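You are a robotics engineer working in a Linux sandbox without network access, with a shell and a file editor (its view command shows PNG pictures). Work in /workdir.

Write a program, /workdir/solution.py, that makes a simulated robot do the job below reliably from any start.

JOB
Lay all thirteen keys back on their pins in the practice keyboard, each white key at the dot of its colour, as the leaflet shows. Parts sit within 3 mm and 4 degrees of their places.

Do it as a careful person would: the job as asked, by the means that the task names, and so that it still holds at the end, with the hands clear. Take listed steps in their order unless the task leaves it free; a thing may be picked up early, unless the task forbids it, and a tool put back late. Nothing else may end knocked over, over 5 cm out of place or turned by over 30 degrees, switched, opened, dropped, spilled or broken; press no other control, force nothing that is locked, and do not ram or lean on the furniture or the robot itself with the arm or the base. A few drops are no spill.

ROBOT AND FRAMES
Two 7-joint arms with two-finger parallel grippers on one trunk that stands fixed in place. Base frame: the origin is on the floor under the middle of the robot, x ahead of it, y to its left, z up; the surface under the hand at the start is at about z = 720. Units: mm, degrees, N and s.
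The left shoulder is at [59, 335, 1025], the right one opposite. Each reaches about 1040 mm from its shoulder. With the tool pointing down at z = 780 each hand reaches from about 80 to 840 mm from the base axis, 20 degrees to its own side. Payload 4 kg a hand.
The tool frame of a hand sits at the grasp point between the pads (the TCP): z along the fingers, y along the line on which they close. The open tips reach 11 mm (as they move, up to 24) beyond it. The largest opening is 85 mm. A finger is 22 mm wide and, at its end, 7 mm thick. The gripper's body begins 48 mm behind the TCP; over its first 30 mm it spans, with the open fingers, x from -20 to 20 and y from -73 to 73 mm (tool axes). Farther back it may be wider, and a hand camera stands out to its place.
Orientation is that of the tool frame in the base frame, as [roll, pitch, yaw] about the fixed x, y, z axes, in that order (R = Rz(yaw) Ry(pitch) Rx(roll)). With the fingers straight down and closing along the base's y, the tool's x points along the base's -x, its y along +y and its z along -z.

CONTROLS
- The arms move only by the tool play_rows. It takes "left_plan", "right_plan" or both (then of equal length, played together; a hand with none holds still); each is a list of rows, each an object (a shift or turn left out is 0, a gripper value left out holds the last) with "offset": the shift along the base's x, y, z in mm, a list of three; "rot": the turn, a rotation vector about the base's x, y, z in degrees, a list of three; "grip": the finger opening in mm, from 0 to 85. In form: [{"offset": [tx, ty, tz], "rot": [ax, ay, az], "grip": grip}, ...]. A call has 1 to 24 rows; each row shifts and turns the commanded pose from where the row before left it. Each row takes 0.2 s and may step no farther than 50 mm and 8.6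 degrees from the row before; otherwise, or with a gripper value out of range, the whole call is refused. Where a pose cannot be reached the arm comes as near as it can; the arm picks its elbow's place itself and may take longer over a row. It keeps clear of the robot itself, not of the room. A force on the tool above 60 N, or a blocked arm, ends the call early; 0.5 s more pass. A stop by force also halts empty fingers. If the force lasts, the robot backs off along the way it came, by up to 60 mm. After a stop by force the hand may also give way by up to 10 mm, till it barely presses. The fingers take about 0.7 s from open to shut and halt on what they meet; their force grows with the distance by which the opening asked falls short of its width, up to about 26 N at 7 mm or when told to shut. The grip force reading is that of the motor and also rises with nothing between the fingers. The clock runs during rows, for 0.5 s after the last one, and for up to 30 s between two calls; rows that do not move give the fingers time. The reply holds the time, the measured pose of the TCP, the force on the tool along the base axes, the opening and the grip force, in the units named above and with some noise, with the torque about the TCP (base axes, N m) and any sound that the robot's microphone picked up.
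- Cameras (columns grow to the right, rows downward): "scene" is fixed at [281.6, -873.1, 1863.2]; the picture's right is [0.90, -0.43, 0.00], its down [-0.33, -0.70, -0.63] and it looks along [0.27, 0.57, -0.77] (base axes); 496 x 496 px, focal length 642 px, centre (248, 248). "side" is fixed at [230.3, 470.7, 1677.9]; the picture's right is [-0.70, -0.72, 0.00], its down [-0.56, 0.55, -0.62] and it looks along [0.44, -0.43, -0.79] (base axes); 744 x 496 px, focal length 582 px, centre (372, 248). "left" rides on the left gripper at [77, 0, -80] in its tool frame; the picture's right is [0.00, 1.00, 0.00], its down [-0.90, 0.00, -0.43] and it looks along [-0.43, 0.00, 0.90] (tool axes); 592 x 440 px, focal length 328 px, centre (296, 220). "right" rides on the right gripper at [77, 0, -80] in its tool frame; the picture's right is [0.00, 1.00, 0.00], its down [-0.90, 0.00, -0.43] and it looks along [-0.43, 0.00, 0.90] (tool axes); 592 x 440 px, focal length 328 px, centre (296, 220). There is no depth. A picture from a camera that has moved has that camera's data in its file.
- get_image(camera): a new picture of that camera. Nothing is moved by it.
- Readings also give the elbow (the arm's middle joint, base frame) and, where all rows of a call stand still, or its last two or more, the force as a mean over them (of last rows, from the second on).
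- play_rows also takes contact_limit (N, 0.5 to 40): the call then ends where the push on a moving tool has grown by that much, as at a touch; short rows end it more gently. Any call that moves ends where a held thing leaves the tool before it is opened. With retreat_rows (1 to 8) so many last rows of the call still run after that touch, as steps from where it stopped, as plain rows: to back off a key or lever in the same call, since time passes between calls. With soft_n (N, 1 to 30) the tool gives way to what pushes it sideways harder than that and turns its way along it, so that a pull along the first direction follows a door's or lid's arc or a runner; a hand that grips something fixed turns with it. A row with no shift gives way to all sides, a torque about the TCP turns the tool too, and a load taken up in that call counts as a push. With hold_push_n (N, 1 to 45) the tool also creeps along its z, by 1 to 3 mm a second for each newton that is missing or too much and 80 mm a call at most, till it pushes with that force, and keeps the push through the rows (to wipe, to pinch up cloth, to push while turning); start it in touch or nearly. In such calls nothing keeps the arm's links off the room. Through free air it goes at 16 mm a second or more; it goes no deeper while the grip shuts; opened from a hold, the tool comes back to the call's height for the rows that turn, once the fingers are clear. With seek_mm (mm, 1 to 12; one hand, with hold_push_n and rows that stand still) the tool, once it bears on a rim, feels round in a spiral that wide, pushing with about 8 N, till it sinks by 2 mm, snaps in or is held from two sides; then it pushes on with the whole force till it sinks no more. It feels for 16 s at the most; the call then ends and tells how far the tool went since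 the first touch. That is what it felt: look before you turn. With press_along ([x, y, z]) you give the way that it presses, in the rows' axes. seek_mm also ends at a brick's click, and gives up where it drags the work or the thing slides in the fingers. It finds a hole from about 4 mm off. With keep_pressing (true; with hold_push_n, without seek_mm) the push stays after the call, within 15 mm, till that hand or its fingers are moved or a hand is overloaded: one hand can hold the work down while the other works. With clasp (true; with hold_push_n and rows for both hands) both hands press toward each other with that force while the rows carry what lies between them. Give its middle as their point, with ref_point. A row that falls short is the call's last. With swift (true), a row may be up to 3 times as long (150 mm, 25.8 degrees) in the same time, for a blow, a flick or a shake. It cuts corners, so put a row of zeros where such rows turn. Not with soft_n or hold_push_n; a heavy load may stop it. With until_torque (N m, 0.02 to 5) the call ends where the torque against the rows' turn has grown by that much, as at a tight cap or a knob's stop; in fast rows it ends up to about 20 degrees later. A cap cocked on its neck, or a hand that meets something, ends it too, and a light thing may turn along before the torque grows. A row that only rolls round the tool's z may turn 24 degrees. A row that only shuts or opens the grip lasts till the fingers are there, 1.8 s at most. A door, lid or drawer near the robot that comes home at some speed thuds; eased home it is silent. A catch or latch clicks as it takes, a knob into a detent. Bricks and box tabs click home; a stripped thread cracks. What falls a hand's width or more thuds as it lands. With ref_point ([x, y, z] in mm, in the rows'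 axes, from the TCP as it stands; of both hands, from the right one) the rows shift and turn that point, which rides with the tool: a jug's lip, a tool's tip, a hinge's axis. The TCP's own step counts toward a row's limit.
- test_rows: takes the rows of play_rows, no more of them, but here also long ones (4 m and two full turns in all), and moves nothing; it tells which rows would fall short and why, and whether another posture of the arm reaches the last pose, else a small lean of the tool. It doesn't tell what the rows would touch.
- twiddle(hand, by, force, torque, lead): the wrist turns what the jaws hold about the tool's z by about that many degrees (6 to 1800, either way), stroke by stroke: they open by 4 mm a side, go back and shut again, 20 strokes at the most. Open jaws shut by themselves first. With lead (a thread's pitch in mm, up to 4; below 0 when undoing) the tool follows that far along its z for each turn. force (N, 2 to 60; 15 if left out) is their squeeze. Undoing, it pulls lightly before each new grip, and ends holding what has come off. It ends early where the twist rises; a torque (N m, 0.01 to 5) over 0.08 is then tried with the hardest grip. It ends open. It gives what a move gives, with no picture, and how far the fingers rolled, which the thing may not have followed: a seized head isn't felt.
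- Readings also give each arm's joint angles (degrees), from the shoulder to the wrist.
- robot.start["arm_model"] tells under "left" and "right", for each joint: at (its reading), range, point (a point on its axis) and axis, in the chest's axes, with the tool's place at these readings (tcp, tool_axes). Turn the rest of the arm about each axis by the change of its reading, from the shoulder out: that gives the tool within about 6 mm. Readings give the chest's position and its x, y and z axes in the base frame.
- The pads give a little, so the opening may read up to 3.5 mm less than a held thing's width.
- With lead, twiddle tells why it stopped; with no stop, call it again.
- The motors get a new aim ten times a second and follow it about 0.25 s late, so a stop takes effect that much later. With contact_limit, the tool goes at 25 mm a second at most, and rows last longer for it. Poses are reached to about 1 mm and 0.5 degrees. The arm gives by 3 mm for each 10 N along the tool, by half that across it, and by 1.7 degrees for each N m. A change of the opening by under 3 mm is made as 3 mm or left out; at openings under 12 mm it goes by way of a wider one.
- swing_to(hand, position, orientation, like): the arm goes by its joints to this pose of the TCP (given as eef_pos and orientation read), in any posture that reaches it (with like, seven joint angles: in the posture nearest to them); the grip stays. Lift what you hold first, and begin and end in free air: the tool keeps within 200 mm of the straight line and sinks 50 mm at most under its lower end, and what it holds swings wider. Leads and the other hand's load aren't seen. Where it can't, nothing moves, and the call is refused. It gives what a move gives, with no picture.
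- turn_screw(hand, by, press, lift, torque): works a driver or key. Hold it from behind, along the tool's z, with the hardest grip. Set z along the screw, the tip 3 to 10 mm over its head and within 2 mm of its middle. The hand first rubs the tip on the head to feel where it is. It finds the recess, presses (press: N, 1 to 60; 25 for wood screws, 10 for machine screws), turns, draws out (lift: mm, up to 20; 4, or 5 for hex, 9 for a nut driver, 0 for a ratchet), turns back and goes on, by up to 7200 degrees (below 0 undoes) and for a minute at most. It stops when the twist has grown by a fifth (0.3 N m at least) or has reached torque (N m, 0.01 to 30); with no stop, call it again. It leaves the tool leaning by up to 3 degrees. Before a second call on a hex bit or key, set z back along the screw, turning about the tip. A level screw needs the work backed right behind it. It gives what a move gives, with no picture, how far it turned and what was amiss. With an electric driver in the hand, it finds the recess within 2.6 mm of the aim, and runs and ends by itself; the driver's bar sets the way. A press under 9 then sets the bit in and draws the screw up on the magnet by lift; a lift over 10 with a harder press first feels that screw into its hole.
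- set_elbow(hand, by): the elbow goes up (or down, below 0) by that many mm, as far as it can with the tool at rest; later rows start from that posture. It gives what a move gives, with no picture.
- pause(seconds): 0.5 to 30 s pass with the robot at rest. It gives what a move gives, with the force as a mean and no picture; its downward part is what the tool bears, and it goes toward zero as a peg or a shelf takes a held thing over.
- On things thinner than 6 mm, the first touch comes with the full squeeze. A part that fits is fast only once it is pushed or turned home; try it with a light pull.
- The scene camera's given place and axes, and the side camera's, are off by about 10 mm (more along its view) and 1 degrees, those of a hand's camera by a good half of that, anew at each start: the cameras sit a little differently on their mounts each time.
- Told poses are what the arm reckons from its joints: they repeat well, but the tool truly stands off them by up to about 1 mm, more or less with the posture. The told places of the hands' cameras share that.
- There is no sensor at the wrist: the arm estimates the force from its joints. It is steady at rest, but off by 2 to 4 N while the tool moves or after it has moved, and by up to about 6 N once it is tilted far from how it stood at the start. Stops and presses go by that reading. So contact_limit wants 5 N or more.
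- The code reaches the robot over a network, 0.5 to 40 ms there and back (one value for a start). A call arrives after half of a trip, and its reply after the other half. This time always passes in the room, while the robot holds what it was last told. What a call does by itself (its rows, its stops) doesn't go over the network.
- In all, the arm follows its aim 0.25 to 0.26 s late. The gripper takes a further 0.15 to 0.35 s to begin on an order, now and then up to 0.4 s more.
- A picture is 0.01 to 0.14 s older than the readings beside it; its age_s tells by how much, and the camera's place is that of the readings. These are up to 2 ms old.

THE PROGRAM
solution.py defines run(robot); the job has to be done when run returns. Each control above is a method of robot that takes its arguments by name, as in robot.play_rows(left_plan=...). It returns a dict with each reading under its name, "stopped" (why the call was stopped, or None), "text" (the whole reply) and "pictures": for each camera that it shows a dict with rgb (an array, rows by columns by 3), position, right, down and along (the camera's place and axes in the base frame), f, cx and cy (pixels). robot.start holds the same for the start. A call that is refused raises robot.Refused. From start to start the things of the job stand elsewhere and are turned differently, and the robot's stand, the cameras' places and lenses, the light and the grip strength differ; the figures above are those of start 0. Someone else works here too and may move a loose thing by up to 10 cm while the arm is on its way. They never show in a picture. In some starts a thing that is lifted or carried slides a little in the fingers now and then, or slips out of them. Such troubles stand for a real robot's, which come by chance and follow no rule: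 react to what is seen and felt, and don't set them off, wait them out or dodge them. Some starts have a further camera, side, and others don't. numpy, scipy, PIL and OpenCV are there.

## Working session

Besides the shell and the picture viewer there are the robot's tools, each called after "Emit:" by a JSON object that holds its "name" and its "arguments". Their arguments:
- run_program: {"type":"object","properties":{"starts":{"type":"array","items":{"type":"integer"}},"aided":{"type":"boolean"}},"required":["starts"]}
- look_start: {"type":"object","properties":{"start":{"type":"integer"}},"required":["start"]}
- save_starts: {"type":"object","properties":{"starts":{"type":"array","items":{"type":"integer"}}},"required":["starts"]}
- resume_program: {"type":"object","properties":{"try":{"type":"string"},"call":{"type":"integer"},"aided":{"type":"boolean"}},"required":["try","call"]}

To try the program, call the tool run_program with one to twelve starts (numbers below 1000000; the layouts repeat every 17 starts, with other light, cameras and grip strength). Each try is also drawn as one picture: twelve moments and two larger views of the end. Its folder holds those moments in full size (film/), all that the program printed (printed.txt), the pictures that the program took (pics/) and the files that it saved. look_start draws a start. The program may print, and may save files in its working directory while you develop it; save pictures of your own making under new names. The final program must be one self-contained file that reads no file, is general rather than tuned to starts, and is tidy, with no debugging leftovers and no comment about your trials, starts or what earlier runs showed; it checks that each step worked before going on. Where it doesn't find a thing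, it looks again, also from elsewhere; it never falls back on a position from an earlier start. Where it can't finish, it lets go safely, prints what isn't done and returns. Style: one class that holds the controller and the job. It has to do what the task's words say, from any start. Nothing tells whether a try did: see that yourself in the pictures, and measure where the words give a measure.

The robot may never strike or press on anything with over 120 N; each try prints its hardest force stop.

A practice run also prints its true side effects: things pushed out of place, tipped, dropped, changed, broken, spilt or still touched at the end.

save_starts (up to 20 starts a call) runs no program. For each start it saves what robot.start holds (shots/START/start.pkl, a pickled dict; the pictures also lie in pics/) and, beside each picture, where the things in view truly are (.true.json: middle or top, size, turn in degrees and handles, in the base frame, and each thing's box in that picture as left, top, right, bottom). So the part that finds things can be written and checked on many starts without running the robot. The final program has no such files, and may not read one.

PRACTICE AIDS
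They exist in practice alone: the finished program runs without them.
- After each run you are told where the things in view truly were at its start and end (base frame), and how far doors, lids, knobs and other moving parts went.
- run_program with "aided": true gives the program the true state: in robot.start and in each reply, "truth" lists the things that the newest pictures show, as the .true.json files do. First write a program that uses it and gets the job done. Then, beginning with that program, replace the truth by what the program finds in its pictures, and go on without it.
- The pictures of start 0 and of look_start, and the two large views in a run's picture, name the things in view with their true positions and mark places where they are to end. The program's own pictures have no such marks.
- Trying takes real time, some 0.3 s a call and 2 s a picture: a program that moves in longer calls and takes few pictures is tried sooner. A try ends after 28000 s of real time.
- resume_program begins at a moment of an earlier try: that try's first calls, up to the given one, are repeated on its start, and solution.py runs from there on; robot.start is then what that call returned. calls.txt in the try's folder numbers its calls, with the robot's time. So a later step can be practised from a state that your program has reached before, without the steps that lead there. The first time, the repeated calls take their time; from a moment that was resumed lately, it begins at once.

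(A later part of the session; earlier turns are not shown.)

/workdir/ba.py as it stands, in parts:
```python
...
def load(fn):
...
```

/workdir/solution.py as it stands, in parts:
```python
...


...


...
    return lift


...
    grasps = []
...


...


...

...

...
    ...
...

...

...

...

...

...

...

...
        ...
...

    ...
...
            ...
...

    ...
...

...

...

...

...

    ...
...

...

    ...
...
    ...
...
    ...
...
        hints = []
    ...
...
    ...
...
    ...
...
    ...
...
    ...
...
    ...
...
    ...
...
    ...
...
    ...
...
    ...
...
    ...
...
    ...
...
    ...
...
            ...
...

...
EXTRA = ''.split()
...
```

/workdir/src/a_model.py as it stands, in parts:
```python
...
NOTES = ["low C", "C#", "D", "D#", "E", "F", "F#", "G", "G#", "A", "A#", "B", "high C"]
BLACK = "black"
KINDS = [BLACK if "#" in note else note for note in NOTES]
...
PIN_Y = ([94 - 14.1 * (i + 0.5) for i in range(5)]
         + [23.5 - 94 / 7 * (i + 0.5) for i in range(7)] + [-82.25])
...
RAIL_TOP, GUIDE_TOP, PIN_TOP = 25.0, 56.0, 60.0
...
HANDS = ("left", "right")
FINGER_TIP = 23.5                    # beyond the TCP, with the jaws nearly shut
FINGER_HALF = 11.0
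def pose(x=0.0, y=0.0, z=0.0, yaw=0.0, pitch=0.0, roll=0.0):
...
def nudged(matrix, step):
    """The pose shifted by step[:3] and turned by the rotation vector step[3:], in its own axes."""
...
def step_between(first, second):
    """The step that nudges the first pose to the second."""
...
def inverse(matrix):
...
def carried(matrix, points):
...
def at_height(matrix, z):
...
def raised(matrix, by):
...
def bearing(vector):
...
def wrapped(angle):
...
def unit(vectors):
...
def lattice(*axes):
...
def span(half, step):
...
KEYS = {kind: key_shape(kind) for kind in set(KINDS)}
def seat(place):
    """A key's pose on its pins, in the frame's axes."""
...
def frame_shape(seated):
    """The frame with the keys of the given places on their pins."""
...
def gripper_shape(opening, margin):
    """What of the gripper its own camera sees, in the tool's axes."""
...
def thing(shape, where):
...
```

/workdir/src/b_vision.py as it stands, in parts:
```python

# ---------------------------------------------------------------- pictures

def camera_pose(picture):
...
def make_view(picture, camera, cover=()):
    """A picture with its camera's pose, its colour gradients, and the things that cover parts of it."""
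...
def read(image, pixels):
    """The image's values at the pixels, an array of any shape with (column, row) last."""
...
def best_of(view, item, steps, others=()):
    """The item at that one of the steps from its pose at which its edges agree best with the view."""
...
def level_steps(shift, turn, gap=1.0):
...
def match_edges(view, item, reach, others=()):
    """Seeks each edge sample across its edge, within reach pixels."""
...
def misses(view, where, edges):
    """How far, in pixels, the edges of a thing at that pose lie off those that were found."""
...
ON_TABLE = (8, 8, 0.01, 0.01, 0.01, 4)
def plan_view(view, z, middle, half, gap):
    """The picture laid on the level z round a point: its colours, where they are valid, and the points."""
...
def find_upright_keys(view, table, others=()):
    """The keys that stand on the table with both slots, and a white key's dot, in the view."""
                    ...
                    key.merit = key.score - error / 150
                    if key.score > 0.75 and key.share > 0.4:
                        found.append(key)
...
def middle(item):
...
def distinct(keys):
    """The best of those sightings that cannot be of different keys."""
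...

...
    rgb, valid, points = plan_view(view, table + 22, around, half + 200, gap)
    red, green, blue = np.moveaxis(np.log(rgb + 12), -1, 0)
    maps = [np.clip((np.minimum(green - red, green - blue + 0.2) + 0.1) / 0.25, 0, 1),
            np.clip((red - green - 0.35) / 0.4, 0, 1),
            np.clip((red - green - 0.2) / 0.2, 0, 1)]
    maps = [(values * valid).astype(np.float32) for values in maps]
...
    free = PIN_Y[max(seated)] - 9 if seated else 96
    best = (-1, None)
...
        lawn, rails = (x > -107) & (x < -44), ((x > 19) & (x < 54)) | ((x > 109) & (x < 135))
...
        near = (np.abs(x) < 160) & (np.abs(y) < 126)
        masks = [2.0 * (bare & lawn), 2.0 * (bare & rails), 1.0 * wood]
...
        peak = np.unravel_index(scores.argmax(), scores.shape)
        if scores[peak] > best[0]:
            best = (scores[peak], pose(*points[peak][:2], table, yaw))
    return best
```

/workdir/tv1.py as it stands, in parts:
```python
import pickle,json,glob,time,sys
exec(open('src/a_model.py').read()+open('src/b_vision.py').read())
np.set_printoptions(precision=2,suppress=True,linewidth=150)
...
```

```bash
cd /workdir
python3 - <<'E'
s=open('src/b_vision.py').read()
i=s.index('def find_frame')
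s=s[:i]+'''def find_frame(view, table, around, half, gap, seated=()):
    """A rough pose of the frame from its felts and its brown wood, and how well they match."""
    rgb, valid, points = plan_view(view, table + 22, around, half + 200, gap)
    red, green, blue = np.moveaxis(np.log(rgb + 12), -1, 0)
    maps = [np.clip((np.minimum(green - red, green - blue + 0.2) + 0.1) / 0.25, 0, 1),
            np.clip((red - green - 0.35) / 0.4, 0, 1),
            np.clip((red - green - 0.2) / 0.2, 0, 1)]
    maps = [(values * valid).astype(np.float32) for values in maps]
    steps = span(200, gap)
    offsets = lattice(steps, steps, [0]).reshape(len(steps), len(steps), 3)
    free = PIN_Y[max(seated)] - 9 if seated else 96
    best = (-1, None)
    for yaw in np.arange(0, 360, 0.75 * gap):
        x, y, _ = np.moveaxis(carried(pose(yaw=-yaw), offsets), -1, 0)
        bare = (y > -96) & (y < free)
        lawn, rails = (x > -107) & (x < -44), ((x > 19) & (x < 54)) | ((x > 109) & (x < 135))
        wood = (np.abs(x) < 144) & (np.abs(y) < 110) & ((np.abs(y) > 96) | (x < -117) | (bare & ~lawn))
        near = (np.abs(x) < 160) & (np.abs(y) < 126)
        masks = [2.0 * (bare & lawn), 2.0 * (bare & rails), 1.0 * wood]
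        against = [0.5 * (near & ~lawn), 0.5 * (near & ~rails), 1.0 * (near & ~wood)]
        scores = sum(cv2.filter2D(values, -1, mask - other, borderType=cv2.BORDER_CONSTANT)
                     for values, mask, other in zip(maps, masks, against)) / np.sum(masks)
        peak = np.unravel_index(scores.argmax(), scores.shape)
        if scores[peak] > best[0]:
            best = (scores[peak], pose(*points[peak][:2], table, yaw))
    return best

'''
s=s.replace("key.score > 0.55 and","key.score > 0.75 and")
open('src/b_vision.py','w').write(s)
E
cat > src/c_job.py <<'E'

# ---------------------------------------------------------------- grasps

def hand_pose(tip, heading, lean):
    """The tool with its fingertips at tip, its camera towards heading, its fingers leaning that way."""
    return pose(*tip, heading, -lean, 180) @ pose(z=-FINGER_TIP)


def fingertip(tool):
    return carried(tool, (0, 0, FINGER_TIP))


def finger_skin(opening):
    """Points on the outside of both fingers and their links, in the tool's axes."""
    inner, across = opening / 2, np.linspace(-FINGER_HALF, FINGER_HALF, 9)
    sides, back = [-FINGER_HALF, FINGER_HALF], FINGER_TIP - np.arange(3, 42, 3)
    one = np.vstack([lattice(across, inner + np.array([0, 4, 8]), [FINGER_TIP]),
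                     lattice(sides, inner + np.array([0, 4, 8]), back),
                     lattice(across, inner + np.array([11, 15]), [FINGER_TIP - 5]),
                     lattice(sides, inner + np.array([11, 15]), back[1:]),
                     lattice(sides, inner + np.array([19, 23]), back[6:]),
                     lattice([-18, 0, 18], np.arange(inner, 72, 5), [FINGER_TIP - 52])])
    return np.vstack([one, one * (1, -1, 1)])


def lift_to_clear(points, things, margin):
    """How far the points must rise to stand above all boxes of the things (below 0: their room)."""
    lift = -100.0
    for other in things:
        local, boxes = carried(inverse(other.pose), points)[:, None], other.shape.boxes
        over = np.all((local[..., :2] > boxes[:, 0, :2] - margin) & (local[..., :2] < boxes[:, 1, :2] + margin), 2)
        lift = max(lift, np.max(boxes[:, 1, 2] - local[..., 2], where=over, initial=lift))
    return lift


def key_grasps(shape):
    """The ways to hold a key by the sides of its lever with one of its slots in the camera's sight."""
    grasps = []
    for x, lean, way, low in product(range(-60, int(shape.guide) - 18, 4), range(0, 46, 5), (1, -1), (6, 10)):
        if any(12 < way * (slot_x - x) < 70 + lean for slot_x in (0, shape.guide)):
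            tip = (x, 0, low + FINGER_HALF * np.sin(np.radians(lean)))
            cost = 0.08 * abs(x - 15) + 0.1 * abs(lean - 15) + 1.6 * (low - 6) + 2 * (way < 0)
            grasps.append((hand_pose(tip, 90 - 90 * way, lean), cost))
    return Record(tools=np.array([tool for tool, _ in grasps]), costs=np.array([cost for _, cost in grasps]))


GRASPS = {kind: key_grasps(shape) for kind, shape in KEYS.items()}


def about(shape, point):
    """The same shape with its origin moved to the point."""
    return Record(**{**vars(shape), "boxes": shape.boxes - point, "points": shape.points - point})


class KeyboardJob:
    """Moves the arms, keeps track of the frame and the keys, and lays the keys one by one."""

    CARRY = PIN_TOP + 22             # a carried key's underside above the table
    HOVER = PIN_TOP + 8              # the same, right over its pins
    FULL_REACH = 724                 # from the shoulder to the wrist
    TOUCH = 8                        # N

    def __init__(self, robot):
        self.robot = robot
        self.reading = robot.start
        self.table = 720.0
        self.arms = {hand: self.read_arm(hand) for hand in HANDS}
        self.frame = None
        self.seated = []
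        self.loose = []
        self.rests = []
        self.drops = {}

    # ------------------------------------------------------------ the arms

    def read_arm(self, hand):
        start = self.robot.start
        model = start["arm_model"][hand]
        joints = np.array(model["point"])
        shoulder = np.array([*joints[0, :2], joints[1, 2]])
        tool = self.measured(hand)
        return Record(shoulder=shoulder @ np.array(start["chest axes"]) + start["chest position"],
                      upper=np.linalg.norm(joints[3] - joints[1]), fore=np.linalg.norm(joints[5] - joints[3]),
                      wrist=np.linalg.norm(model["tcp"] - joints[5]), sense=np.sign(model["axis"][0][2]),
                      mount=inverse(tool) @ camera_pose(start["pictures"][hand]), mount_error=None,
                      aim=tool, parked=False, held=None)

    def measured(self, hand):
        roll, pitch, yaw = self.reading[f"{hand}_orientation"]
        return pose(*self.reading[f"{hand}_eef_pos"], yaw, pitch, roll)

    def opening(self, hand):
        return self.reading[f"{hand}_gripper_width"]

    def wrist_offset(self, hand, tools):
        """From the shoulder to the wrist, for one pose of the tool or many."""
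        arm = self.arms[hand]
        return tools[..., :3, 3] - arm.wrist * tools[..., :3, 2] - arm.shoulder

    def twist(self, hand, tools):
        """How far the hand's camera side is turned away from the arm's own direction."""
        return wrapped(bearing(tools[..., :2, 0].T) - bearing(self.wrist_offset(hand, tools).T))

    def strain(self, hand, tools):
        """A cost for poses near the end of the arm's reach or of its wrist's turn; endless beyond."""
        reach = np.linalg.norm(self.wrist_offset(hand, tools), axis=-1)
        twist = np.abs(self.twist(hand, tools))
        cost = 0.15 * np.maximum(reach - 690, 0) + 0.05 * np.maximum(340 - reach, 0) + 0.1 * np.maximum(twist - 140, 0)
        return np.where((reach < self.FULL_REACH) & (reach > 290) & (twist < 176), cost, np.inf)

    def posture(self, hand, tool):
        """The joint angles that reach the pose with the elbow up."""
        arm, offset = self.arms[hand], self.wrist_offset(hand, tool)
        reach = min(np.linalg.norm(offset), self.FULL_REACH)
        inner = np.arccos((arm.upper ** 2 + reach ** 2 - arm.fore ** 2) / (2 * arm.upper * reach))
        bend = np.degrees(np.arccos((reach ** 2 - arm.upper ** 2 - arm.fore ** 2) / (2 * arm.upper * arm.fore)))
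        swing, lift = bearing(offset), np.degrees(np.arccos(unit(offset)[2]) - inner)
        rest = (inverse(pose(yaw=swing, pitch=lift + bend)) @ tool @ pose(yaw=180))[:3, :3]
        roll, flex, spin = Rotation.from_matrix(rest).as_euler("ZYZ", degrees=True)
        if abs(roll) > 90:
            roll, flex, spin = wrapped(roll + 180), -flex, wrapped(spin + 180)
        return [float(angle) for angle in
                (arm.sense * swing, lift, 0, bend, -arm.sense * roll, flex, -arm.sense * spin)]

    def path(self, hand, start, goal, pace):
        """Poses one row apart. The wrist goes straight and turns the way that its joint allows."""
        arm = self.arms[hand]
        wrists = self.wrist_offset(hand, np.array([start, goal]))
        turn = (self.twist(hand, goal) - self.twist(hand, start) + wrapped(bearing(wrists[1]) - bearing(wrists[0])))
        tilt = step_between(start, pose(yaw=-turn) @ goal) * (0, 0, 0, 1, 1, 1)
        angle = abs(turn) + np.linalg.norm(tilt)
        if np.linalg.norm(step_between(start, goal)[3:]) < 10:
            turn, tilt = 0, step_between(start, goal) * (0, 0, 0, 1, 1, 1)
            angle = np.linalg.norm(tilt)
        lever = arm.wrist * np.radians(np.linalg.norm(tilt) + abs(turn) * np.linalg.norm(start[:2, 2]))
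        length = np.linalg.norm(goal[:3, 3] - start[:3, 3]) + (lever if angle > 10 else 0)
        count = int(max(length / pace, angle / 7)) + 1
        poses = []
        for share in np.arange(1, count + 1) / count:
            tool = pose(yaw=share * turn) @ nudged(start, share * tilt)
            tool[:3, 3] = arm.shoulder + wrists[0] + share * (wrists[1] - wrists[0]) + arm.wrist * tool[:3, 2]
            poses.append(at_height(tool, start[2, 3] + share * (goal[2, 3] - start[2, 3])))
        return poses

    @staticmethod
    def rows(poses):
        return [{"offset": (after[:3, 3] - before[:3, 3]).tolist(),
                 "rot": Rotation.from_matrix(after[:3, :3] @ before[:3, :3].T).as_rotvec(degrees=True).tolist()}
                for before, after in zip(poses, poses[1:])]

    def move(self, hand, *goals, pace=40, grip=None, feel=False):
        """Goes through the goals, and tells whether it got to the last. With feel, a touch stops it."""
        arm = self.arms[hand]
        arm.parked = False
        poses = [arm.aim]
        for goal in goals:
            poses += self.path(hand, poses[-1], goal, 5 if feel else pace)
        poses += poses[-1:] * 2
        rows = self.rows(poses)
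        if grip is not None:
            rows[0]["grip"] = float(grip)
        limit = {"contact_limit": self.TOUCH} if feel else {}
        for first in range(0, len(rows), 24):
            self.reading = self.robot.play_rows(**{f"{hand}_plan": rows[first:first + 24]}, **limit)
            arm.aim = poses[min(first + 24, len(rows))]
            miss = step_between(arm.aim, self.measured(hand))
            if self.reading["stopped"] or np.linalg.norm(miss[:3]) > 6 or np.linalg.norm(miss[3:]) > 3:
                arm.aim = self.measured(hand)
                return False
            arm.aim = nudged(arm.aim, 0.25 * miss)
        return True

    def grip(self, hand, opening):
        self.reading = self.robot.play_rows(**{f"{hand}_plan": [{"grip": float(opening)}, {}, {}]})

    def swing(self, hand, tool):
        """Takes the arm to the pose by its joints, with the elbow up."""
        angles = Rotation.from_matrix(tool[:3, :3]).as_euler("xyz", degrees=True)
        try:
            self.reading = self.robot.swing_to(hand=hand, position=tool[:3, 3].tolist(),
                                               orientation=angles.tolist(), like=self.posture(hand, tool))
        except self.robot.Refused:
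            return False
        self.arms[hand].aim = self.measured(hand)
        return not self.reading["stopped"]

    def nearer(self, hand, tool, reach=695):
        """The pose, drawn back towards the shoulder as far as the arm needs."""
        offset, tool = self.wrist_offset(hand, tool), tool.copy()
        room = np.sqrt(max(reach ** 2 - offset[2] ** 2, 1))
        tool[:2, 3] -= unit(offset[:2]) * max(np.linalg.norm(offset[:2]) - room, 0)
        return tool

    def cramped(self, hand):
        """Whether the elbow or the wrist has wandered far from the posture for this pose."""
        angles = self.reading[f"{hand}_joint angles"]
        return abs(angles[2]) > 55 or abs(angles[4]) > 120

    def travel(self, hand, goal, grip=None):
        """Takes the empty hand up, over everything on the table, and down to the goal."""
        self.park(HANDS[1 - HANDS.index(hand)])
        arm = self.arms[hand]
        safe = self.table + PIN_TOP + 70
        for _ in range(2):
            rise, sink = (at_height(tool, max(tool[2, 3], safe)) for tool in (arm.aim, goal))
            if self.move(hand, self.nearer(hand, rise, self.FULL_REACH), sink, goal, grip=grip) and not self.cramped(hand):
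                return True
            self.move(hand, self.nearer(hand, at_height(arm.aim, max(arm.aim[2, 3], safe + 60)), 650))
            self.swing(hand, self.nearer(hand, at_height(goal, max(goal[2, 3], safe + 60)), 650))
        return self.move(hand, goal, grip=grip)

    def park(self, hand):
        """Takes a hand out of the way, to its own side."""
        arm = self.arms[hand]
        if arm.parked:
            return
        side = np.sign(arm.shoulder[1])
        home = hand_pose((400, 440 * side, self.table + 260), 15 * side, 10)
        up = self.nearer(hand, at_height(arm.aim, max(arm.aim[2, 3], self.table + 200)), self.FULL_REACH)
        if abs(self.twist(hand, arm.aim)) > 90 or not self.move(hand, up, home) or self.cramped(hand):
            self.move(hand, up)
            self.swing(hand, home)
        arm.parked = True

    # ------------------------------------------------------------ looking

    def look(self, hand):
        arm = self.arms[hand]
        picture = self.robot.get_image(camera=hand)["pictures"][hand]
        told = camera_pose(picture)
        tool = told @ inverse(arm.mount)
        known = arm.mount_error is not None
        view = make_view(picture, nudged(told, arm.mount_error) if known else told,
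                         [thing(gripper_shape(self.opening(hand), 1.5 if known else 8), tool)])
        view.tool = tool
        return view

    def view_of(self, hand, point, height, lean=25, turn=0):
        """Looks at a point of the table with open jaws, from that height or as near to it as the arm gets."""
        arm = self.arms[hand]
        heading = bearing(point[:2] - arm.shoulder[:2]) + turn
        tool = hand_pose((0, 0, 0), heading, lean)
        camera = tool @ arm.mount
        tool[:3, 3] += (*point[:2], self.table) + camera[:3, 2] * height / camera[2, 2] - camera[:3, 3]
        self.travel(hand, self.nearer(hand, tool), grip=85)
        return self.look(hand)

    def hands_for(self, point):
        """The hands that can work at the frame, the nearest to the point first."""
        def distance(hand, to):
            return np.linalg.norm(to[:2] - self.arms[hand].shoulder[:2])

        frame = point if self.frame is None else self.frame[:3, 3]
        nearest = min(HANDS, key=lambda hand: distance(hand, frame))
        able = [hand for hand in HANDS if hand == nearest or distance(hand, frame) < 850]
        return sorted(able, key=lambda hand: distance(hand, point))

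    def keyboard(self):
        return thing(frame_shape(self.seated), self.frame)

    def frame_in(self, view, guess, shift, spread=ON_TABLE, others=()):
        """The frame's pose in the view, sought within shift of the guess, or None."""
        frame = thing(frame_shape(self.seated), guess)
        frame = best_of(view, frame, level_steps(shift, shift / 3, max(1.0, shift / 8)), others)
        frame = fit(view, frame, spread, others)
        return frame.pose if frame.score > 0.6 and frame.count >= 25 else None

    def locate_frame(self, hand, near):
        """Looks for the frame from above the place given, wherever in the picture it may lie."""
        known = self.arms[hand].mount_error is not None
        for _ in range(2):
            view = self.view_of(hand, near, 380)
            score, rough = find_frame(view, self.table, near, 260, 4, self.seated)
            for turn in (0, 180):
                found = self.frame_in(view, rough @ pose(yaw=turn), 12, ON_TABLE if known else (8, 8, 8, 1, 1, 4))
                if found is not None:
                    self.frame = pose(*found[:2, 3], self.table, bearing(found[:2, 0]))
                    return True
            if score < 0.15 or np.linalg.norm(rough[:2, 3] - near[:2]) < 40:
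                break
            near = rough[:3, 3]
        return False

    def seek_frame(self):
        """Finds the frame from the hints of all cameras, else by a sweep round the robot."""
        hints = []
        for name in self.robot.start["pictures"]:
            picture = self.robot.get_image(camera=name)["pictures"][name]
            hints.append(find_frame(make_view(picture, camera_pose(picture)), self.table, (450, 0), 750, 8, self.seated))
        places = [where[:3, 3] for score, where in sorted(hints, key=lambda hint: -hint[0]) if score > 0.2]
        places += [carried(pose(yaw=angle), (680, 0, 0)) for angle in (0, -25, 25, -50, 50)]
        self.frame = None
        return any(self.locate_frame(self.hands_for(place)[0], place)
                   for place in places if 350 < np.linalg.norm(place[:2]) < 950)

    def calibrate(self, hand):
        """Finds how the hand's camera truly sits on its mount, from five views of the frame."""
        arm, shape = self.arms[hand], frame_shape(self.seated)
        for _ in range(3):
            sights = []
            for height, lean, turn in ((290, 25, 0), (235, 25, 35), (205, 45, 0), (235, 25, -35), (235, 8, 0)):
                view = self.view_of(hand, self.frame[:3, 3], height, lean, turn)
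                found = self.frame_in(view, self.frame, 20, (8, 8, 8, 1, 1, 4))
                if found is not None:
                    sights.append((view, view.camera, match_edges(view, thing(shape, found), 2.5)))

            def errors(values):
                frame = nudged(self.frame, (*values[6:9], 0, 0, values[9]))
                parts = [values / (6, 6, 6, 0.7, 0.7, 0.7, 20, 20, 3, 5)]
                for view, told, edges in sights:
                    view.camera = nudged(told, values[:6])
                    parts.append(misses(view, frame, edges) * edges.weight)
                return np.concatenate(parts)

            if len(sights) >= 4:
                values = optimize.least_squares(errors, np.zeros(10)).x
                values = optimize.least_squares(errors, values, loss="cauchy", f_scale=0.5).x
                if np.percentile(np.abs(errors(values)), 80) < 0.8:
                    arm.mount_error = values[:6]
                    self.frame = nudged(self.frame, (*values[6:9], 0, 0, values[9]))
                    self.table = self.frame[2, 3]
                    return True
            if not self.locate_frame(hand, self.frame[:3, 3]):
                break
        return False

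    def ready(self, hand):
        return self.arms[hand].mount_error is not None or self.calibrate(hand)

    def note_keys(self, view):
        """Enters the loose keys that the view shows, in place of older sightings of them."""
        keys = find_upright_keys(view, self.table, [self.keyboard()])
        done = [KINDS[place] for place in self.seated if KINDS[place] != BLACK]
        for key in keys:
            on_frame = np.all(np.abs(carried(inverse(self.frame), middle(key))[:2]) < (144, 110))
            if not on_frame and key.shape.kind not in done:
                key.merit += 1
                self.loose = distinct([*self.loose, key])
                key.merit -= 1

    def survey(self):
        """Looks over the table on both sides of the frame, further out until all loose keys are found."""
        self.loose = []
        centre = self.frame[:3, 3]
        askew = (bearing(self.frame[:2, 0]) - bearing(centre) + 45) % 90 - 45
        axes = pose(*centre, bearing(centre) + (askew if abs(askew) < 20 else 0))
        for ahead, aside in ((30, 250), (30, 470), (30, -250), (30, -430), (0, 0), (170, -430), (170, -220),
                             (170, 220), (170, 470), (40, 600), (-80, 400), (-80, -350)):
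            point = carried(axes, (ahead, aside, 0))
            hand = self.hands_for(point)[0]
            if self.ready(hand):
                self.note_keys(self.view_of(hand, point, 370, 28 if ahead < 100 else 35))
            if len(self.loose) + len(self.seated) >= len(NOTES):
                break
        self.rests += [key.pose for key in self.loose]

    def choose_key(self, place):
        """The loose key for a place. Black keys keep their order from left to right, to cross least."""
        keys = sorted((key for key in self.loose if key.shape.kind == KINDS[place]),
                      key=lambda key: bearing(middle(key)))
        if not keys:
            return None
        rightwards = bearing(carried(self.frame, (0, -1, 0))) < bearing(self.frame[:2, 3])
        return keys[-1] if rightwards else keys[0]

    # ------------------------------------------------------------ planning

    def drop_height(self, place, grasp):
        """How far above its seat a key held so must be let go, for the fingers to clear their neighbours."""
        skin = carried(seat(place) @ grasp, finger_skin(2 * KEYS[KINDS[place]].half + 6))
        return max(lift_to_clear(skin, [thing(frame_shape(range(place)), np.eye(4))], 2.0) + 1.5, 1.0)

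    def seating_costs(self, place, hand):
        """For each grasp of the key, what it costs to lay it on its pins with that hand."""
        grasps = GRASPS[KINDS[place]]
        if place not in self.drops:
            frame, skin = [thing(frame_shape(range(place)), np.eye(4))], finger_skin(2 * KEYS[KINDS[place]].half + 6)
            self.drops[place] = np.array([max(lift_to_clear(carried(seat(place) @ tool, skin), frame, 2.0) + 1.5, 1.0)
                                          for tool in grasps.tools])
        drops = self.drops[place]
        hover = at_height(self.frame @ seat(place), self.table + self.CARRY)
        return np.where(drops < 24, drops + 2 * np.maximum(drops - 16, 0), np.inf) + self.strain(hand, hover @ grasps.tools)

    def plan_pick(self, key, onward):
        """The best hand, grasp and opening to take the key, given each hand's costs of what follows."""
        grasps = GRASPS[key.shape.kind]
        around = [self.keyboard(), *(other for other in self.loose if other is not key)]
        options = []
        for hand, costs in onward.items():
            costs = costs + grasps.costs + self.strain(hand, raised(key.pose, self.CARRY) @ grasps.tools)
            options += [(costs[i], hand, i) for i in np.flatnonzero(np.isfinite(costs))]
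        for play in (12, 6):
            skin = finger_skin(2 * key.shape.half + play)
            for cost, hand, i in sorted(options):
                if lift_to_clear(carried(key.pose @ grasps.tools[i], skin), around, 1.5) < -1:
                    return Record(cost=cost, hand=hand, grasp=grasps.tools[i], opening=2 * key.shape.half + play)
        return None

    # ------------------------------------------------------------ handling a key

    def pick(self, key, plan):
        """Takes a key from the table. A last look on the way down tells whether it still lies there."""
        hand, arm = plan.hand, self.arms[plan.hand]
        if not self.travel(hand, raised(key.pose @ plan.grasp, self.CARRY + 10), grip=plan.opening):
            return False
        view = self.look(hand)
        around = [self.keyboard(), *(other for other in self.loose if other is not key)]
        seen = fit(view, best_of(view, key, level_steps(5, 2), around), ON_TABLE, around)
        if seen.score < 0.75 or seen.count < 25:
            return False
        key.pose = seen.pose
        tool = key.pose @ plan.grasp
        if not (self.move(hand, raised(tool, 36), pace=25) and self.move(hand, tool, feel=True)):
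            self.move(hand, raised(arm.aim, self.CARRY))
            return False
        self.grip(hand, 0)
        if abs(self.opening(hand) - 2 * key.shape.half + 0.5) > 2:
            self.grip(hand, plan.opening)
            self.move(hand, raised(arm.aim, self.CARRY))
            return False
        x, _, z, _, pitch, _ = step_between(tool, self.measured(hand))
        arm.held = thing(key.shape, inverse(nudged(plan.grasp, (x, 0, z, 0, pitch, 0))))
        self.loose.remove(key)
        return self.move(hand, raised(tool, self.CARRY), pace=20)

    def check_hold(self, hand, view):
        """Measures how the key sits in the fingers. Returns its shift and tilt since last time, or None."""
        held = self.arms[hand].held
        pinch = carried(inverse(held.pose), (0, 0, FINGER_TIP - 6))
        before = thing(about(held.shape, pinch), view.tool @ held.pose @ pose(*pinch))
        seen = fit(view, before, (1.5, 0.7, 0.5, 0.2, 0.3, 0.5))
        if seen.score < 0.8:
            slides = lattice(span(20, 1), [-1, 0, 1], span(8, 2), [0], span(12, 2), [0])
            seen = fit(view, best_of(view, before, slides), (2, 0.7, 2, 0.2, 2, 0.5))
        if seen.score < 0.7:
            return None
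        held.pose = inverse(view.tool) @ seen.pose @ pose(*-pinch)
        return step_between(before.pose, seen.pose)

    def lay(self, hand, place):
        """Lowers the held key over its two pins and lets it go."""
        arm = self.arms[hand]

        def over(height):
            return at_height(self.frame @ seat(place), self.table + height) @ inverse(arm.held.pose)

        if not self.move(hand, over(self.CARRY), pace=30):
            return False
        for _ in range(3):
            view = self.look(hand)
            if self.check_hold(hand, view) is None:
                return False
            key = thing(arm.held.shape, view.tool @ arm.held.pose)
            found = self.frame_in(view, self.frame, 3, (1, 1, 0.01, 0.01, 0.01, 0.3), [key])
            if found is None:
                return False
            self.frame = found
            drop = self.drop_height(place, inverse(arm.held.pose))
            self.move(hand, over(self.HOVER), pace=10)
            self.move(hand, over(RAIL_TOP + drop), feel=True)
            change = self.check_hold(hand, self.look(hand))
            high = self.measured(hand)[2, 3] - over(RAIL_TOP + drop)[2, 3]
            if change is not None and high < 4:
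                self.grip(hand, 2 * arm.held.shape.half + 6)
                arm.held = None
                self.move(hand, raised(arm.aim, 50), pace=15)
                return True
            self.move(hand, over(self.CARRY), pace=10)
        return False

    def seat_error(self, view, place):
        """How a key's pose differs from its seat, or None if it is not seen there."""
        nominal = thing(KEYS[KINDS[place]], self.frame @ seat(place))
        around = [thing(frame_shape([other for other in self.seated if other != place]), self.frame)]
        seen = fit(view, nominal, (0.7, 0.7, 2, 0.5, 1.5, 0.7), around)
        return step_between(nominal.pose, seen.pose) if seen.score > 0.7 else None

    def fill(self, place):
        """Lays the key of one place, and tells whether it sits there."""
        for _ in range(6):
            key = self.choose_key(place)
            if key is None:
                self.survey()
                continue
            hands = [hand for hand in self.hands_for(middle(key)) if self.ready(hand)]
            plan = self.plan_pick(key, {hand: self.seating_costs(place, hand) for hand in hands})
            if plan is None:
                return False
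            if not self.pick(key, plan):
                if self.opening(plan.hand) > 5 and self.arms[plan.hand].held:
                    return False
                self.survey()
                continue
            if not self.lay(plan.hand, place):
                return False
            self.seated.append(place)
            view = self.view_of(plan.hand, self.frame[:3, 3], 290)
            found = self.frame_in(view, self.frame, 4)
            if found is not None:
                self.frame = found
            return self.seat_error(view, place) is not None
        return False

    def run(self):
        for hand in HANDS:
            self.park(hand)
        if self.seek_frame():
            for place in range(len(NOTES)):
                if not self.fill(place):
                    break
        for hand in HANDS:
            self.park(hand)
        print("Not laid:", [note for place, note in enumerate(NOTES) if place not in self.seated])


def run(robot):
    KeyboardJob(robot).run()
E
cat > src/dev.py <<'E'

# ---- development logging (not part of the final program)
import pickle as _pk, functools as _ft, time as _time
np.set_printoptions(precision=2, suppress=True, linewidth=170)
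def _fmt(v):
    if isinstance(v, np.ndarray) and v.shape == (4, 4):
        e = Rotation.from_matrix(v[:3, :3]).as_euler('xyz', degrees=True)
        return '<%.1f %.1f %.1f|%.1f %.1f %.1f>' % (*v[:3, 3], *e)
    if isinstance(v, Record):
        if hasattr(v, 'rgb'): return 'view%s' % getattr(v, 'n', '')
        if hasattr(v, 'grasp'): return 'plan(%s c=%.1f tip=%s %s)' % (v.hand, v.cost, fingertip(v.grasp).round(0), _fmt(v.grasp).split('|')[1])
        if hasattr(v, 'shape'): return '%s%s%s' % (getattr(v.shape, 'kind', 'frame'), _fmt(v.pose), ' s=%.2f n=%d' % (v.score, v.count) if hasattr(v, 'count') else '')
    if isinstance(v, dict): return '{}'
    if isinstance(v, (list, tuple)): return '[' + ' '.join(_fmt(x) for x in v[:3]) + ']'
    if isinstance(v, (float, np.floating)): return '%.2f' % v
    return str(v)
class _Rec:
    def __init__(s, r): s.r = r; s.start = r.start; s.Refused = r.Refused; s.n = 0; s.log = []; s.truth = None
    def __getattr__(s, name):
        def call(**kw):
            try: out = getattr(s.r, name)(**kw)
            except s.Refused as e:
                print('   REFUSED', name, e); s.log.append((name, kw, None)); raise
            s.n += 1; s.log.append((name, kw, out))
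            if out.get('stopped'): print('   STOP #%d' % s.n, out['stopped'][:110])
            for l in out['text'].split('\n'):
                if any(w in l.lower() for w in ('sound', 'heard', 'thud', 'click', 'microph')): print('   SOUND #%d' % s.n, l[:150])
            return out
        return call
_last = {}
_fit0 = fit
def fit(*a, **k):
    _last['fit'] = r = _fit0(*a, **k); return r
def _wrap(name, extra=None, only_false=False):
    if not hasattr(KeyboardJob, name): return
    f = getattr(KeyboardJob, name)
    @_ft.wraps(f)
    def g(self, *a, **k):
        r = f(self, *a, **k)
        if only_false and r: return r
        print('#%d t%.0f %s(%s) -> %s %s' % (self.robot.n, self.reading['time'], name, ', '.join(_fmt(x) for x in a[:2]), _fmt(r), extra(self, a, r) if extra else ''))
        return r
    setattr(KeyboardJob, name, g)
_sc = lambda s, a, r: 's=%.2f n=%d' % (_last['fit'].score, _last['fit'].count)
_look0 = KeyboardJob.look
def _look(self, hand):
    v = _look0(self, hand); v.n = self.robot.n; return v
KeyboardJob.look = _look
_wrap('move', lambda s, a, r: 'at %s q=%s F=%s' % (_fmt(s.measured(a[0])), s.reading[a[0] + '_joint angles'], s.reading[a[0] + '_ft_force']), True)
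_wrap('swing'); _wrap('locate_frame', lambda s, a, r: _fmt(s.frame)); _wrap('frame_in', _sc)
_wrap('calibrate', lambda s, a, r: '%s %s' % (s.arms[a[0]].mount_error, _fmt(s.frame)))
_wrap('survey', lambda s, a, r: ' '.join('%s(%.0f,%.0f,%.0f)' % (k.shape.kind, *middle(k)[:2], bearing(k.pose[:2, 0])) for k in s.loose))
_wrap('plan_pick'); _wrap('pick', lambda s, a, r: _sc(s, a, r) + ' w=%.1f q=%s' % (s.opening(a[1].hand), s.reading[a[1].hand + '_joint angles']))
_wrap('check_hold', lambda s, a, r: _sc(s, a, r) + ' w=%.1f F=%s' % (s.opening(a[0]), s.reading[a[0] + '_ft_force']))
_wrap('drop_height'); _wrap('lay'); _wrap('seat_error', _sc); _wrap('fill')
for _n in EXTRA: _wrap(_n)
def run(robot):
    rec = _Rec(robot); t0 = _time.time()
    try: KeyboardJob(rec).run()
    finally:
        print('real %.0f s, cpu %.0f s' % (_time.time() - t0, _time.process_time()))
        if not hasattr(robot, 'replay'):
            for _, _, out in rec.log:
                for p in (out or {}).get('pictures', {}).values(): p['rgb'] = cv2.imencode('.png', np.ascontiguousarray(p['rgb']))[1]
            _pk.dump((rec.start, rec.log), open('log.pkl', 'wb'))
E
cat > build.sh <<'E'
#!/bin/bash
cd /workdir
cat src/a_model.py src/b_vision.py src/c_job.py > solution.py
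if [ "$1" = dev ]; then echo "EXTRA = '$(cat src/extra.txt)'.split()" >> solution.py; cat src/dev.py >> solution.py; fi
if [ -n "$2" ]; then cat "$2" >> solution.py; fi
python3 -c "import runpy,time;t=time.time();runpy.run_path('solution.py');print('loads in %.1fs'%(time.time()-t))"
E
chmod +x build.sh; echo -n "" > src/extra.txt; ./build.sh dev; df -h /workdir | tail -1; python3 - <<'E'
import pickle
exec(open('/workdir/solution.py').read())
class R: Refused=Exception
R.start=pickle.load(open('/workdir/shots/0/start.pkl','rb'))
j=KeyboardJob(R)
print(j.arms['left'])
for h,p in(('left',(450,420,1000)),('right',(500,-250,1000))):
    T=hand_pose((0,0,0),0,25);T[:3,3]=p;print(np.round(j.posture(h,T)))
print({k:len(g.tools) for k,g in GRASPS.items()})
E
```

```text
loads in 1.0s
/dev/vda        252G  1.6G   80G   2% /
namespace(shoulder=array([  60.07,  329.99, 1024.8 ]), upper=np.float64(420.78318645116985), fore=np.float64(314.4729400123324), wrist=np.float64(309.50066235793423), sense=np.float64(-1.0), mount=array([[ -0.  ,  -0.9 ,  -0.43,  75.74],
       [  1.  ,   0.  ,  -0.  ,  -0.34],
       [  0.  ,  -0.43,   0.9 , -79.77],
       [  0.  ,   0.  ,   0.  ,   1.  ]]), mount_error=None, aim=array([[ -1. ,  -0. ,  -0. , 509.6],
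       [ -0. ,   1. ,  -0. , 189.6],
       [  0. ,  -0. ,  -1. , 963.7],
       [  0. ,   0. ,   0. ,   1. ]]), parked=False, held=None)
[-19.   1.   0. 121. -14.  35.  29.]
[ 15.   7.   0. 114.  11.  35. -22.]
{'low C': 918, 'F': 918, 'G': 918, 'B': 918, 'high C': 918, 'E': 918, 'A': 918, 'black': 794, 'D': 918}
```

```bash
cd /workdir && ls && cat build.sh && cat src/a_model.py
```

```text
ba.py
build.sh
lib0.py
meas.py
mont.py
o2.py
orth.py
pics
runs
shots
solution.py
src
start0
summ.py
t1.py
t2.py
tmp
tv1.py
#!/bin/bash
cd /workdir
cat src/a_model.py src/b_vision.py src/c_job.py > solution.py
if [ "$1" = dev ]; then echo "EXTRA = '$(cat src/extra.txt)'.split()" >> solution.py; cat src/dev.py >> solution.py; fi
if [ -n "$2" ]; then cat "$2" >> solution.py; fi
python3 -c "import runpy,time;t=time.time();runpy.run_path('solution.py');print('loads in %.1fs'%(time.time()-t))"
"""Lays the thirteen keys on their pins in the practice keyboard, in the leaflet's order.

Poses are 4 x 4 matrices; units are mm and degrees. The frame's own axes have their origin on the
table under its middle, x towards the back rail and y to the left. A key's own axes have their
origin at the lower mouth of its balance hole, x towards its tail and z up.
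"""
from itertools import product
from types import SimpleNamespace as Record

import cv2
import numpy as np
from scipy import ndimage, optimize
from scipy.spatial.transform import Rotation

# ---------------------------------------------------------------- the keyboard

NOTES = ["low C", "C#", "D", "D#", "E", "F", "F#", "G", "G#", "A", "A#", "B", "high C"]
BLACK = "black"
KINDS = [BLACK if "#" in note else note for note in NOTES]
WHITES = [kind for kind in KINDS if kind != BLACK]
DOT_COLOURS = [(215, 30, 35), (240, 140, 40), (235, 220, 60), (60, 175, 70),
               (100, 205, 230), (40, 65, 190), (150, 65, 190), (215, 30, 35)]
DOT_Y = [82.25 - 23.5 * i for i in range(8)]
PIN_Y = ([94 - 14.1 * (i + 0.5) for i in range(5)]
         + [23.5 - 94 / 7 * (i + 0.5) for i in range(7)] + [-82.25])
PIN_X = [46.5 if kind == BLACK else 25.5 for kind in KINDS]
GUIDE_X = 122.5                      # the row of guide pins on the back rail
RAIL_TOP, GUIDE_TOP, PIN_TOP = 25.0, 56.0, 60.0
LEVER_TOP, IVORY_TOP, BUTTON_TOP, EBONY_TOP = 18.0, 20.0, 28.0, 31.0

# Colour differences (inside less outside) by which edges are told.
LIGHT, DARK = (1, 1, 1), (-1, -1, -1)
IVORY, REDDER, GREENER = (-0.2, 0.2, 1), (0.55, -0.85, 0.1), (-1, 1, 0)

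# ---------------------------------------------------------------- the robot

HANDS = ("left", "right")
FINGER_TIP = 23.5                    # beyond the TCP, with the jaws nearly shut
FINGER_HALF = 11.0


def pose(x=0.0, y=0.0, z=0.0, yaw=0.0, pitch=0.0, roll=0.0):
    matrix = np.eye(4)
    matrix[:3, :3] = Rotation.from_euler("xyz", [roll, pitch, yaw], degrees=True).as_matrix()
    matrix[:3, 3] = x, y, z
    return matrix


def nudged(matrix, step):
    """The pose shifted by step[:3] and turned by the rotation vector step[3:], in its own axes."""
    change = np.eye(4)
    change[:3, :3] = Rotation.from_rotvec(step[3:], degrees=True).as_matrix()
    change[:3, 3] = step[:3]
    return matrix @ change


def step_between(first, second):
    """The step that nudges the first pose to the second."""
    change = inverse(first) @ second
    return np.r_[change[:3, 3], Rotation.from_matrix(change[:3, :3]).as_rotvec(degrees=True)]


def inverse(matrix):
    return np.linalg.inv(matrix)


def carried(matrix, points):
    return np.asarray(points, float) @ matrix[:3, :3].T + matrix[:3, 3]


def at_height(matrix, z):
    matrix = matrix.copy()
    matrix[2, 3] = z
    return matrix


def raised(matrix, by):
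    return at_height(matrix, matrix[2, 3] + by)


def bearing(vector):
    return np.degrees(np.arctan2(vector[1], vector[0]))


def wrapped(angle):
    return (angle + 180) % 360 - 180


def unit(vectors):
    vectors = np.asarray(vectors, float)
    return vectors / (np.linalg.norm(vectors, axis=-1, keepdims=True) + 1e-9)


def lattice(*axes):
    return np.stack(np.meshgrid(*axes, indexing="ij"), -1).reshape(-1, len(axes)).astype(float)


def span(half, step):
    count = int(round(half / step))
    return np.arange(-count, count + 1) * step


# ---------------------------------------------------------------- shapes
# A shape has boxes (which hide things and stand in the way) and samples of its edges. A sample
# is a point, the way into the face it bounds, the colour difference across it, and whether it
# counts only where the edge is an outline against what lies behind.

def box(x0, x1, y0, y1, z0, z1):
    return np.array([[x0, y0, z0], [x1, y1, z1]], float)


def rectangle(x0, x1, y0, y1, z, contrast, sides="fblr", gap=6.0, outline=False):
    """Samples on the front, back, left and right edges of a level rectangle."""
    edges = {"f": ((x0, y0), (x0, y1), (1, 0)), "b": ((x1, y0), (x1, y1), (-1, 0)),
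             "l": ((x0, y1), (x1, y1), (0, -1)), "r": ((x0, y0), (x1, y0), (0, 1))}
    samples = []
    for side in sides:
        start, end, inward = np.array(edges[side], float)
        count = max(3, int(np.linalg.norm(end - start) / gap))
        for share in np.arange(1, count + 1) / (count + 1):
            samples.append([*(start + share * (end - start)), z, *inward, 0, *unit(contrast), outline])
    return samples


def circle(x, y, z, radius, contrast, count=8):
    angles = np.arange(count) * 2 * np.pi / count
    return [[x + radius * c, y + radius * s, z, -c, -s, 0, *unit(contrast), False]
            for c, s in zip(np.cos(angles), np.sin(angles))]


def slot(x, y, z):
    return rectangle(x - 4.5, x + 4.5, y - 2.4, y + 2.4, z, DARK, gap=1.8)


def make_shape(boxes, samples, **more):
    samples = np.array(samples, float).reshape(-1, 10)
    return Record(boxes=np.array(boxes), points=samples[:, :3], inward=samples[:, 3:6],
                  contrast=samples[:, 6:9], outline=samples[:, 9] > 0, **more)


def key_shape(kind):
    place = KINDS.index(kind)
    guide = GUIDE_X - PIN_X[place]
    tail = guide + 14
    boxes = [box(-9, 9, -5.5, 5.5, LEVER_TOP, BUTTON_TOP)]
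    samples = slot(0, 0, BUTTON_TOP) + slot(guide, 0, LEVER_TOP)
    if kind == BLACK:
        half, front, head_y = 6.0, -110.0, 0.0
        boxes += [box(front, tail, -half, half, 0, LEVER_TOP),
                  box(-104, -32, -4.6, 4.6, LEVER_TOP, EBONY_TOP)]
        samples += rectangle(-104, -32, -4.6, 4.6, EBONY_TOP, DARK, outline=True)
    else:
        half = 11.15 if kind == "high C" else 6.45 if place < 5 else 6.1
        front, head_y = -139.0, DOT_Y[WHITES.index(kind)] - PIN_Y[place]
        head = (front, -91, head_y - 11.15, head_y + 11.15)
        boxes += [box(-91, tail, -half, half, 0, LEVER_TOP),
                  box(-91, -11, -half, half, LEVER_TOP, IVORY_TOP), box(*head, 0, IVORY_TOP)]
        samples += rectangle(*head, IVORY_TOP, IVORY, "flr", outline=True)
        samples += rectangle(-91, -11, -half, half, IVORY_TOP, IVORY, "blr")
        samples += circle(-119, head_y, IVORY_TOP, 7.6, np.subtract(DOT_COLOURS[WHITES.index(kind)], 235))
    samples += rectangle(12, tail, -half, half, LEVER_TOP, LIGHT, "blr")
    return make_shape(boxes, samples, kind=kind, half=half, front=front, tail=tail,
                      guide=guide, head_y=head_y)


KEYS = {kind: key_shape(kind) for kind in set(KINDS)}


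def seat(place):
    """A key's pose on its pins, in the frame's axes."""
    return pose(PIN_X[place], PIN_Y[place], RAIL_TOP)


def frame_shape(seated):
    """The frame with the keys of the given places on their pins."""
    boxes = [box(-144, 144, 96, 110, 0, 29.4), box(-144, 144, -110, -96, 0, 29.4),
             box(-144, -117, -96, 96, 0, 24), box(-107, -44, -96, 96, 0, 17),
             box(19, 54, -96, 96, 0, RAIL_TOP), box(109, 135.5, -96, 96, 0, RAIL_TOP)]
    samples = rectangle(19, 54, -94, 94, RAIL_TOP, REDDER, "fb")
    samples += rectangle(109, 135.5, -94, 94, RAIL_TOP, REDDER, "f")
    samples += rectangle(-107, -43.8, -94, 94, 17, GREENER, "b")
    samples += rectangle(-144, 144, 96, 109.8, 29.4, REDDER, "fbl", outline=True)
    samples += rectangle(-144, 144, -109.8, -96, 29.4, REDDER, "fbr", outline=True)
    for y, colour in zip(DOT_Y, DOT_COLOURS):
        samples += circle(-130, y, 24.3, 7.9, np.subtract(colour, (150, 90, 55)), 12)
    for place, (x, y) in enumerate(zip(PIN_X, PIN_Y)):
        if place in seated:
            boxes += list(KEYS[KINDS[place]].boxes + (x, y, RAIL_TOP))
            samples += slot(x, y, RAIL_TOP + BUTTON_TOP) + slot(GUIDE_X, y, RAIL_TOP + LEVER_TOP)
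        else:
            for pin_x, top in ((x, PIN_TOP), (GUIDE_X, GUIDE_TOP)):
                boxes.append(box(pin_x - 1.8, pin_x + 1.8, y - 1.8, y + 1.8, RAIL_TOP, top))
                samples += circle(pin_x, y, top + 0.3, 1.0, IVORY, 4)
    return make_shape(boxes, samples)


def gripper_shape(opening, margin):
    """What of the gripper its own camera sees, in the tool's axes."""
    tip, inner = FINGER_TIP - 13 * (opening / 85) ** 3 + margin, opening / 2 - margin / 3
    side = np.array([box(-11 - margin, 11 + margin, inner, inner + 8 + margin, tip - 40, tip),
                     box(-11 - margin, 11 + margin, inner + 7, inner + 20 + margin, tip - 40, tip - 5),
                     box(-15 - margin, 15 + margin, inner, 78, -80, tip - 40)])
    return make_shape([*side, *np.sort(side * (1, -1, 1), axis=1)], [])


def thing(shape, where):
    return Record(shape=shape, pose=where)
```

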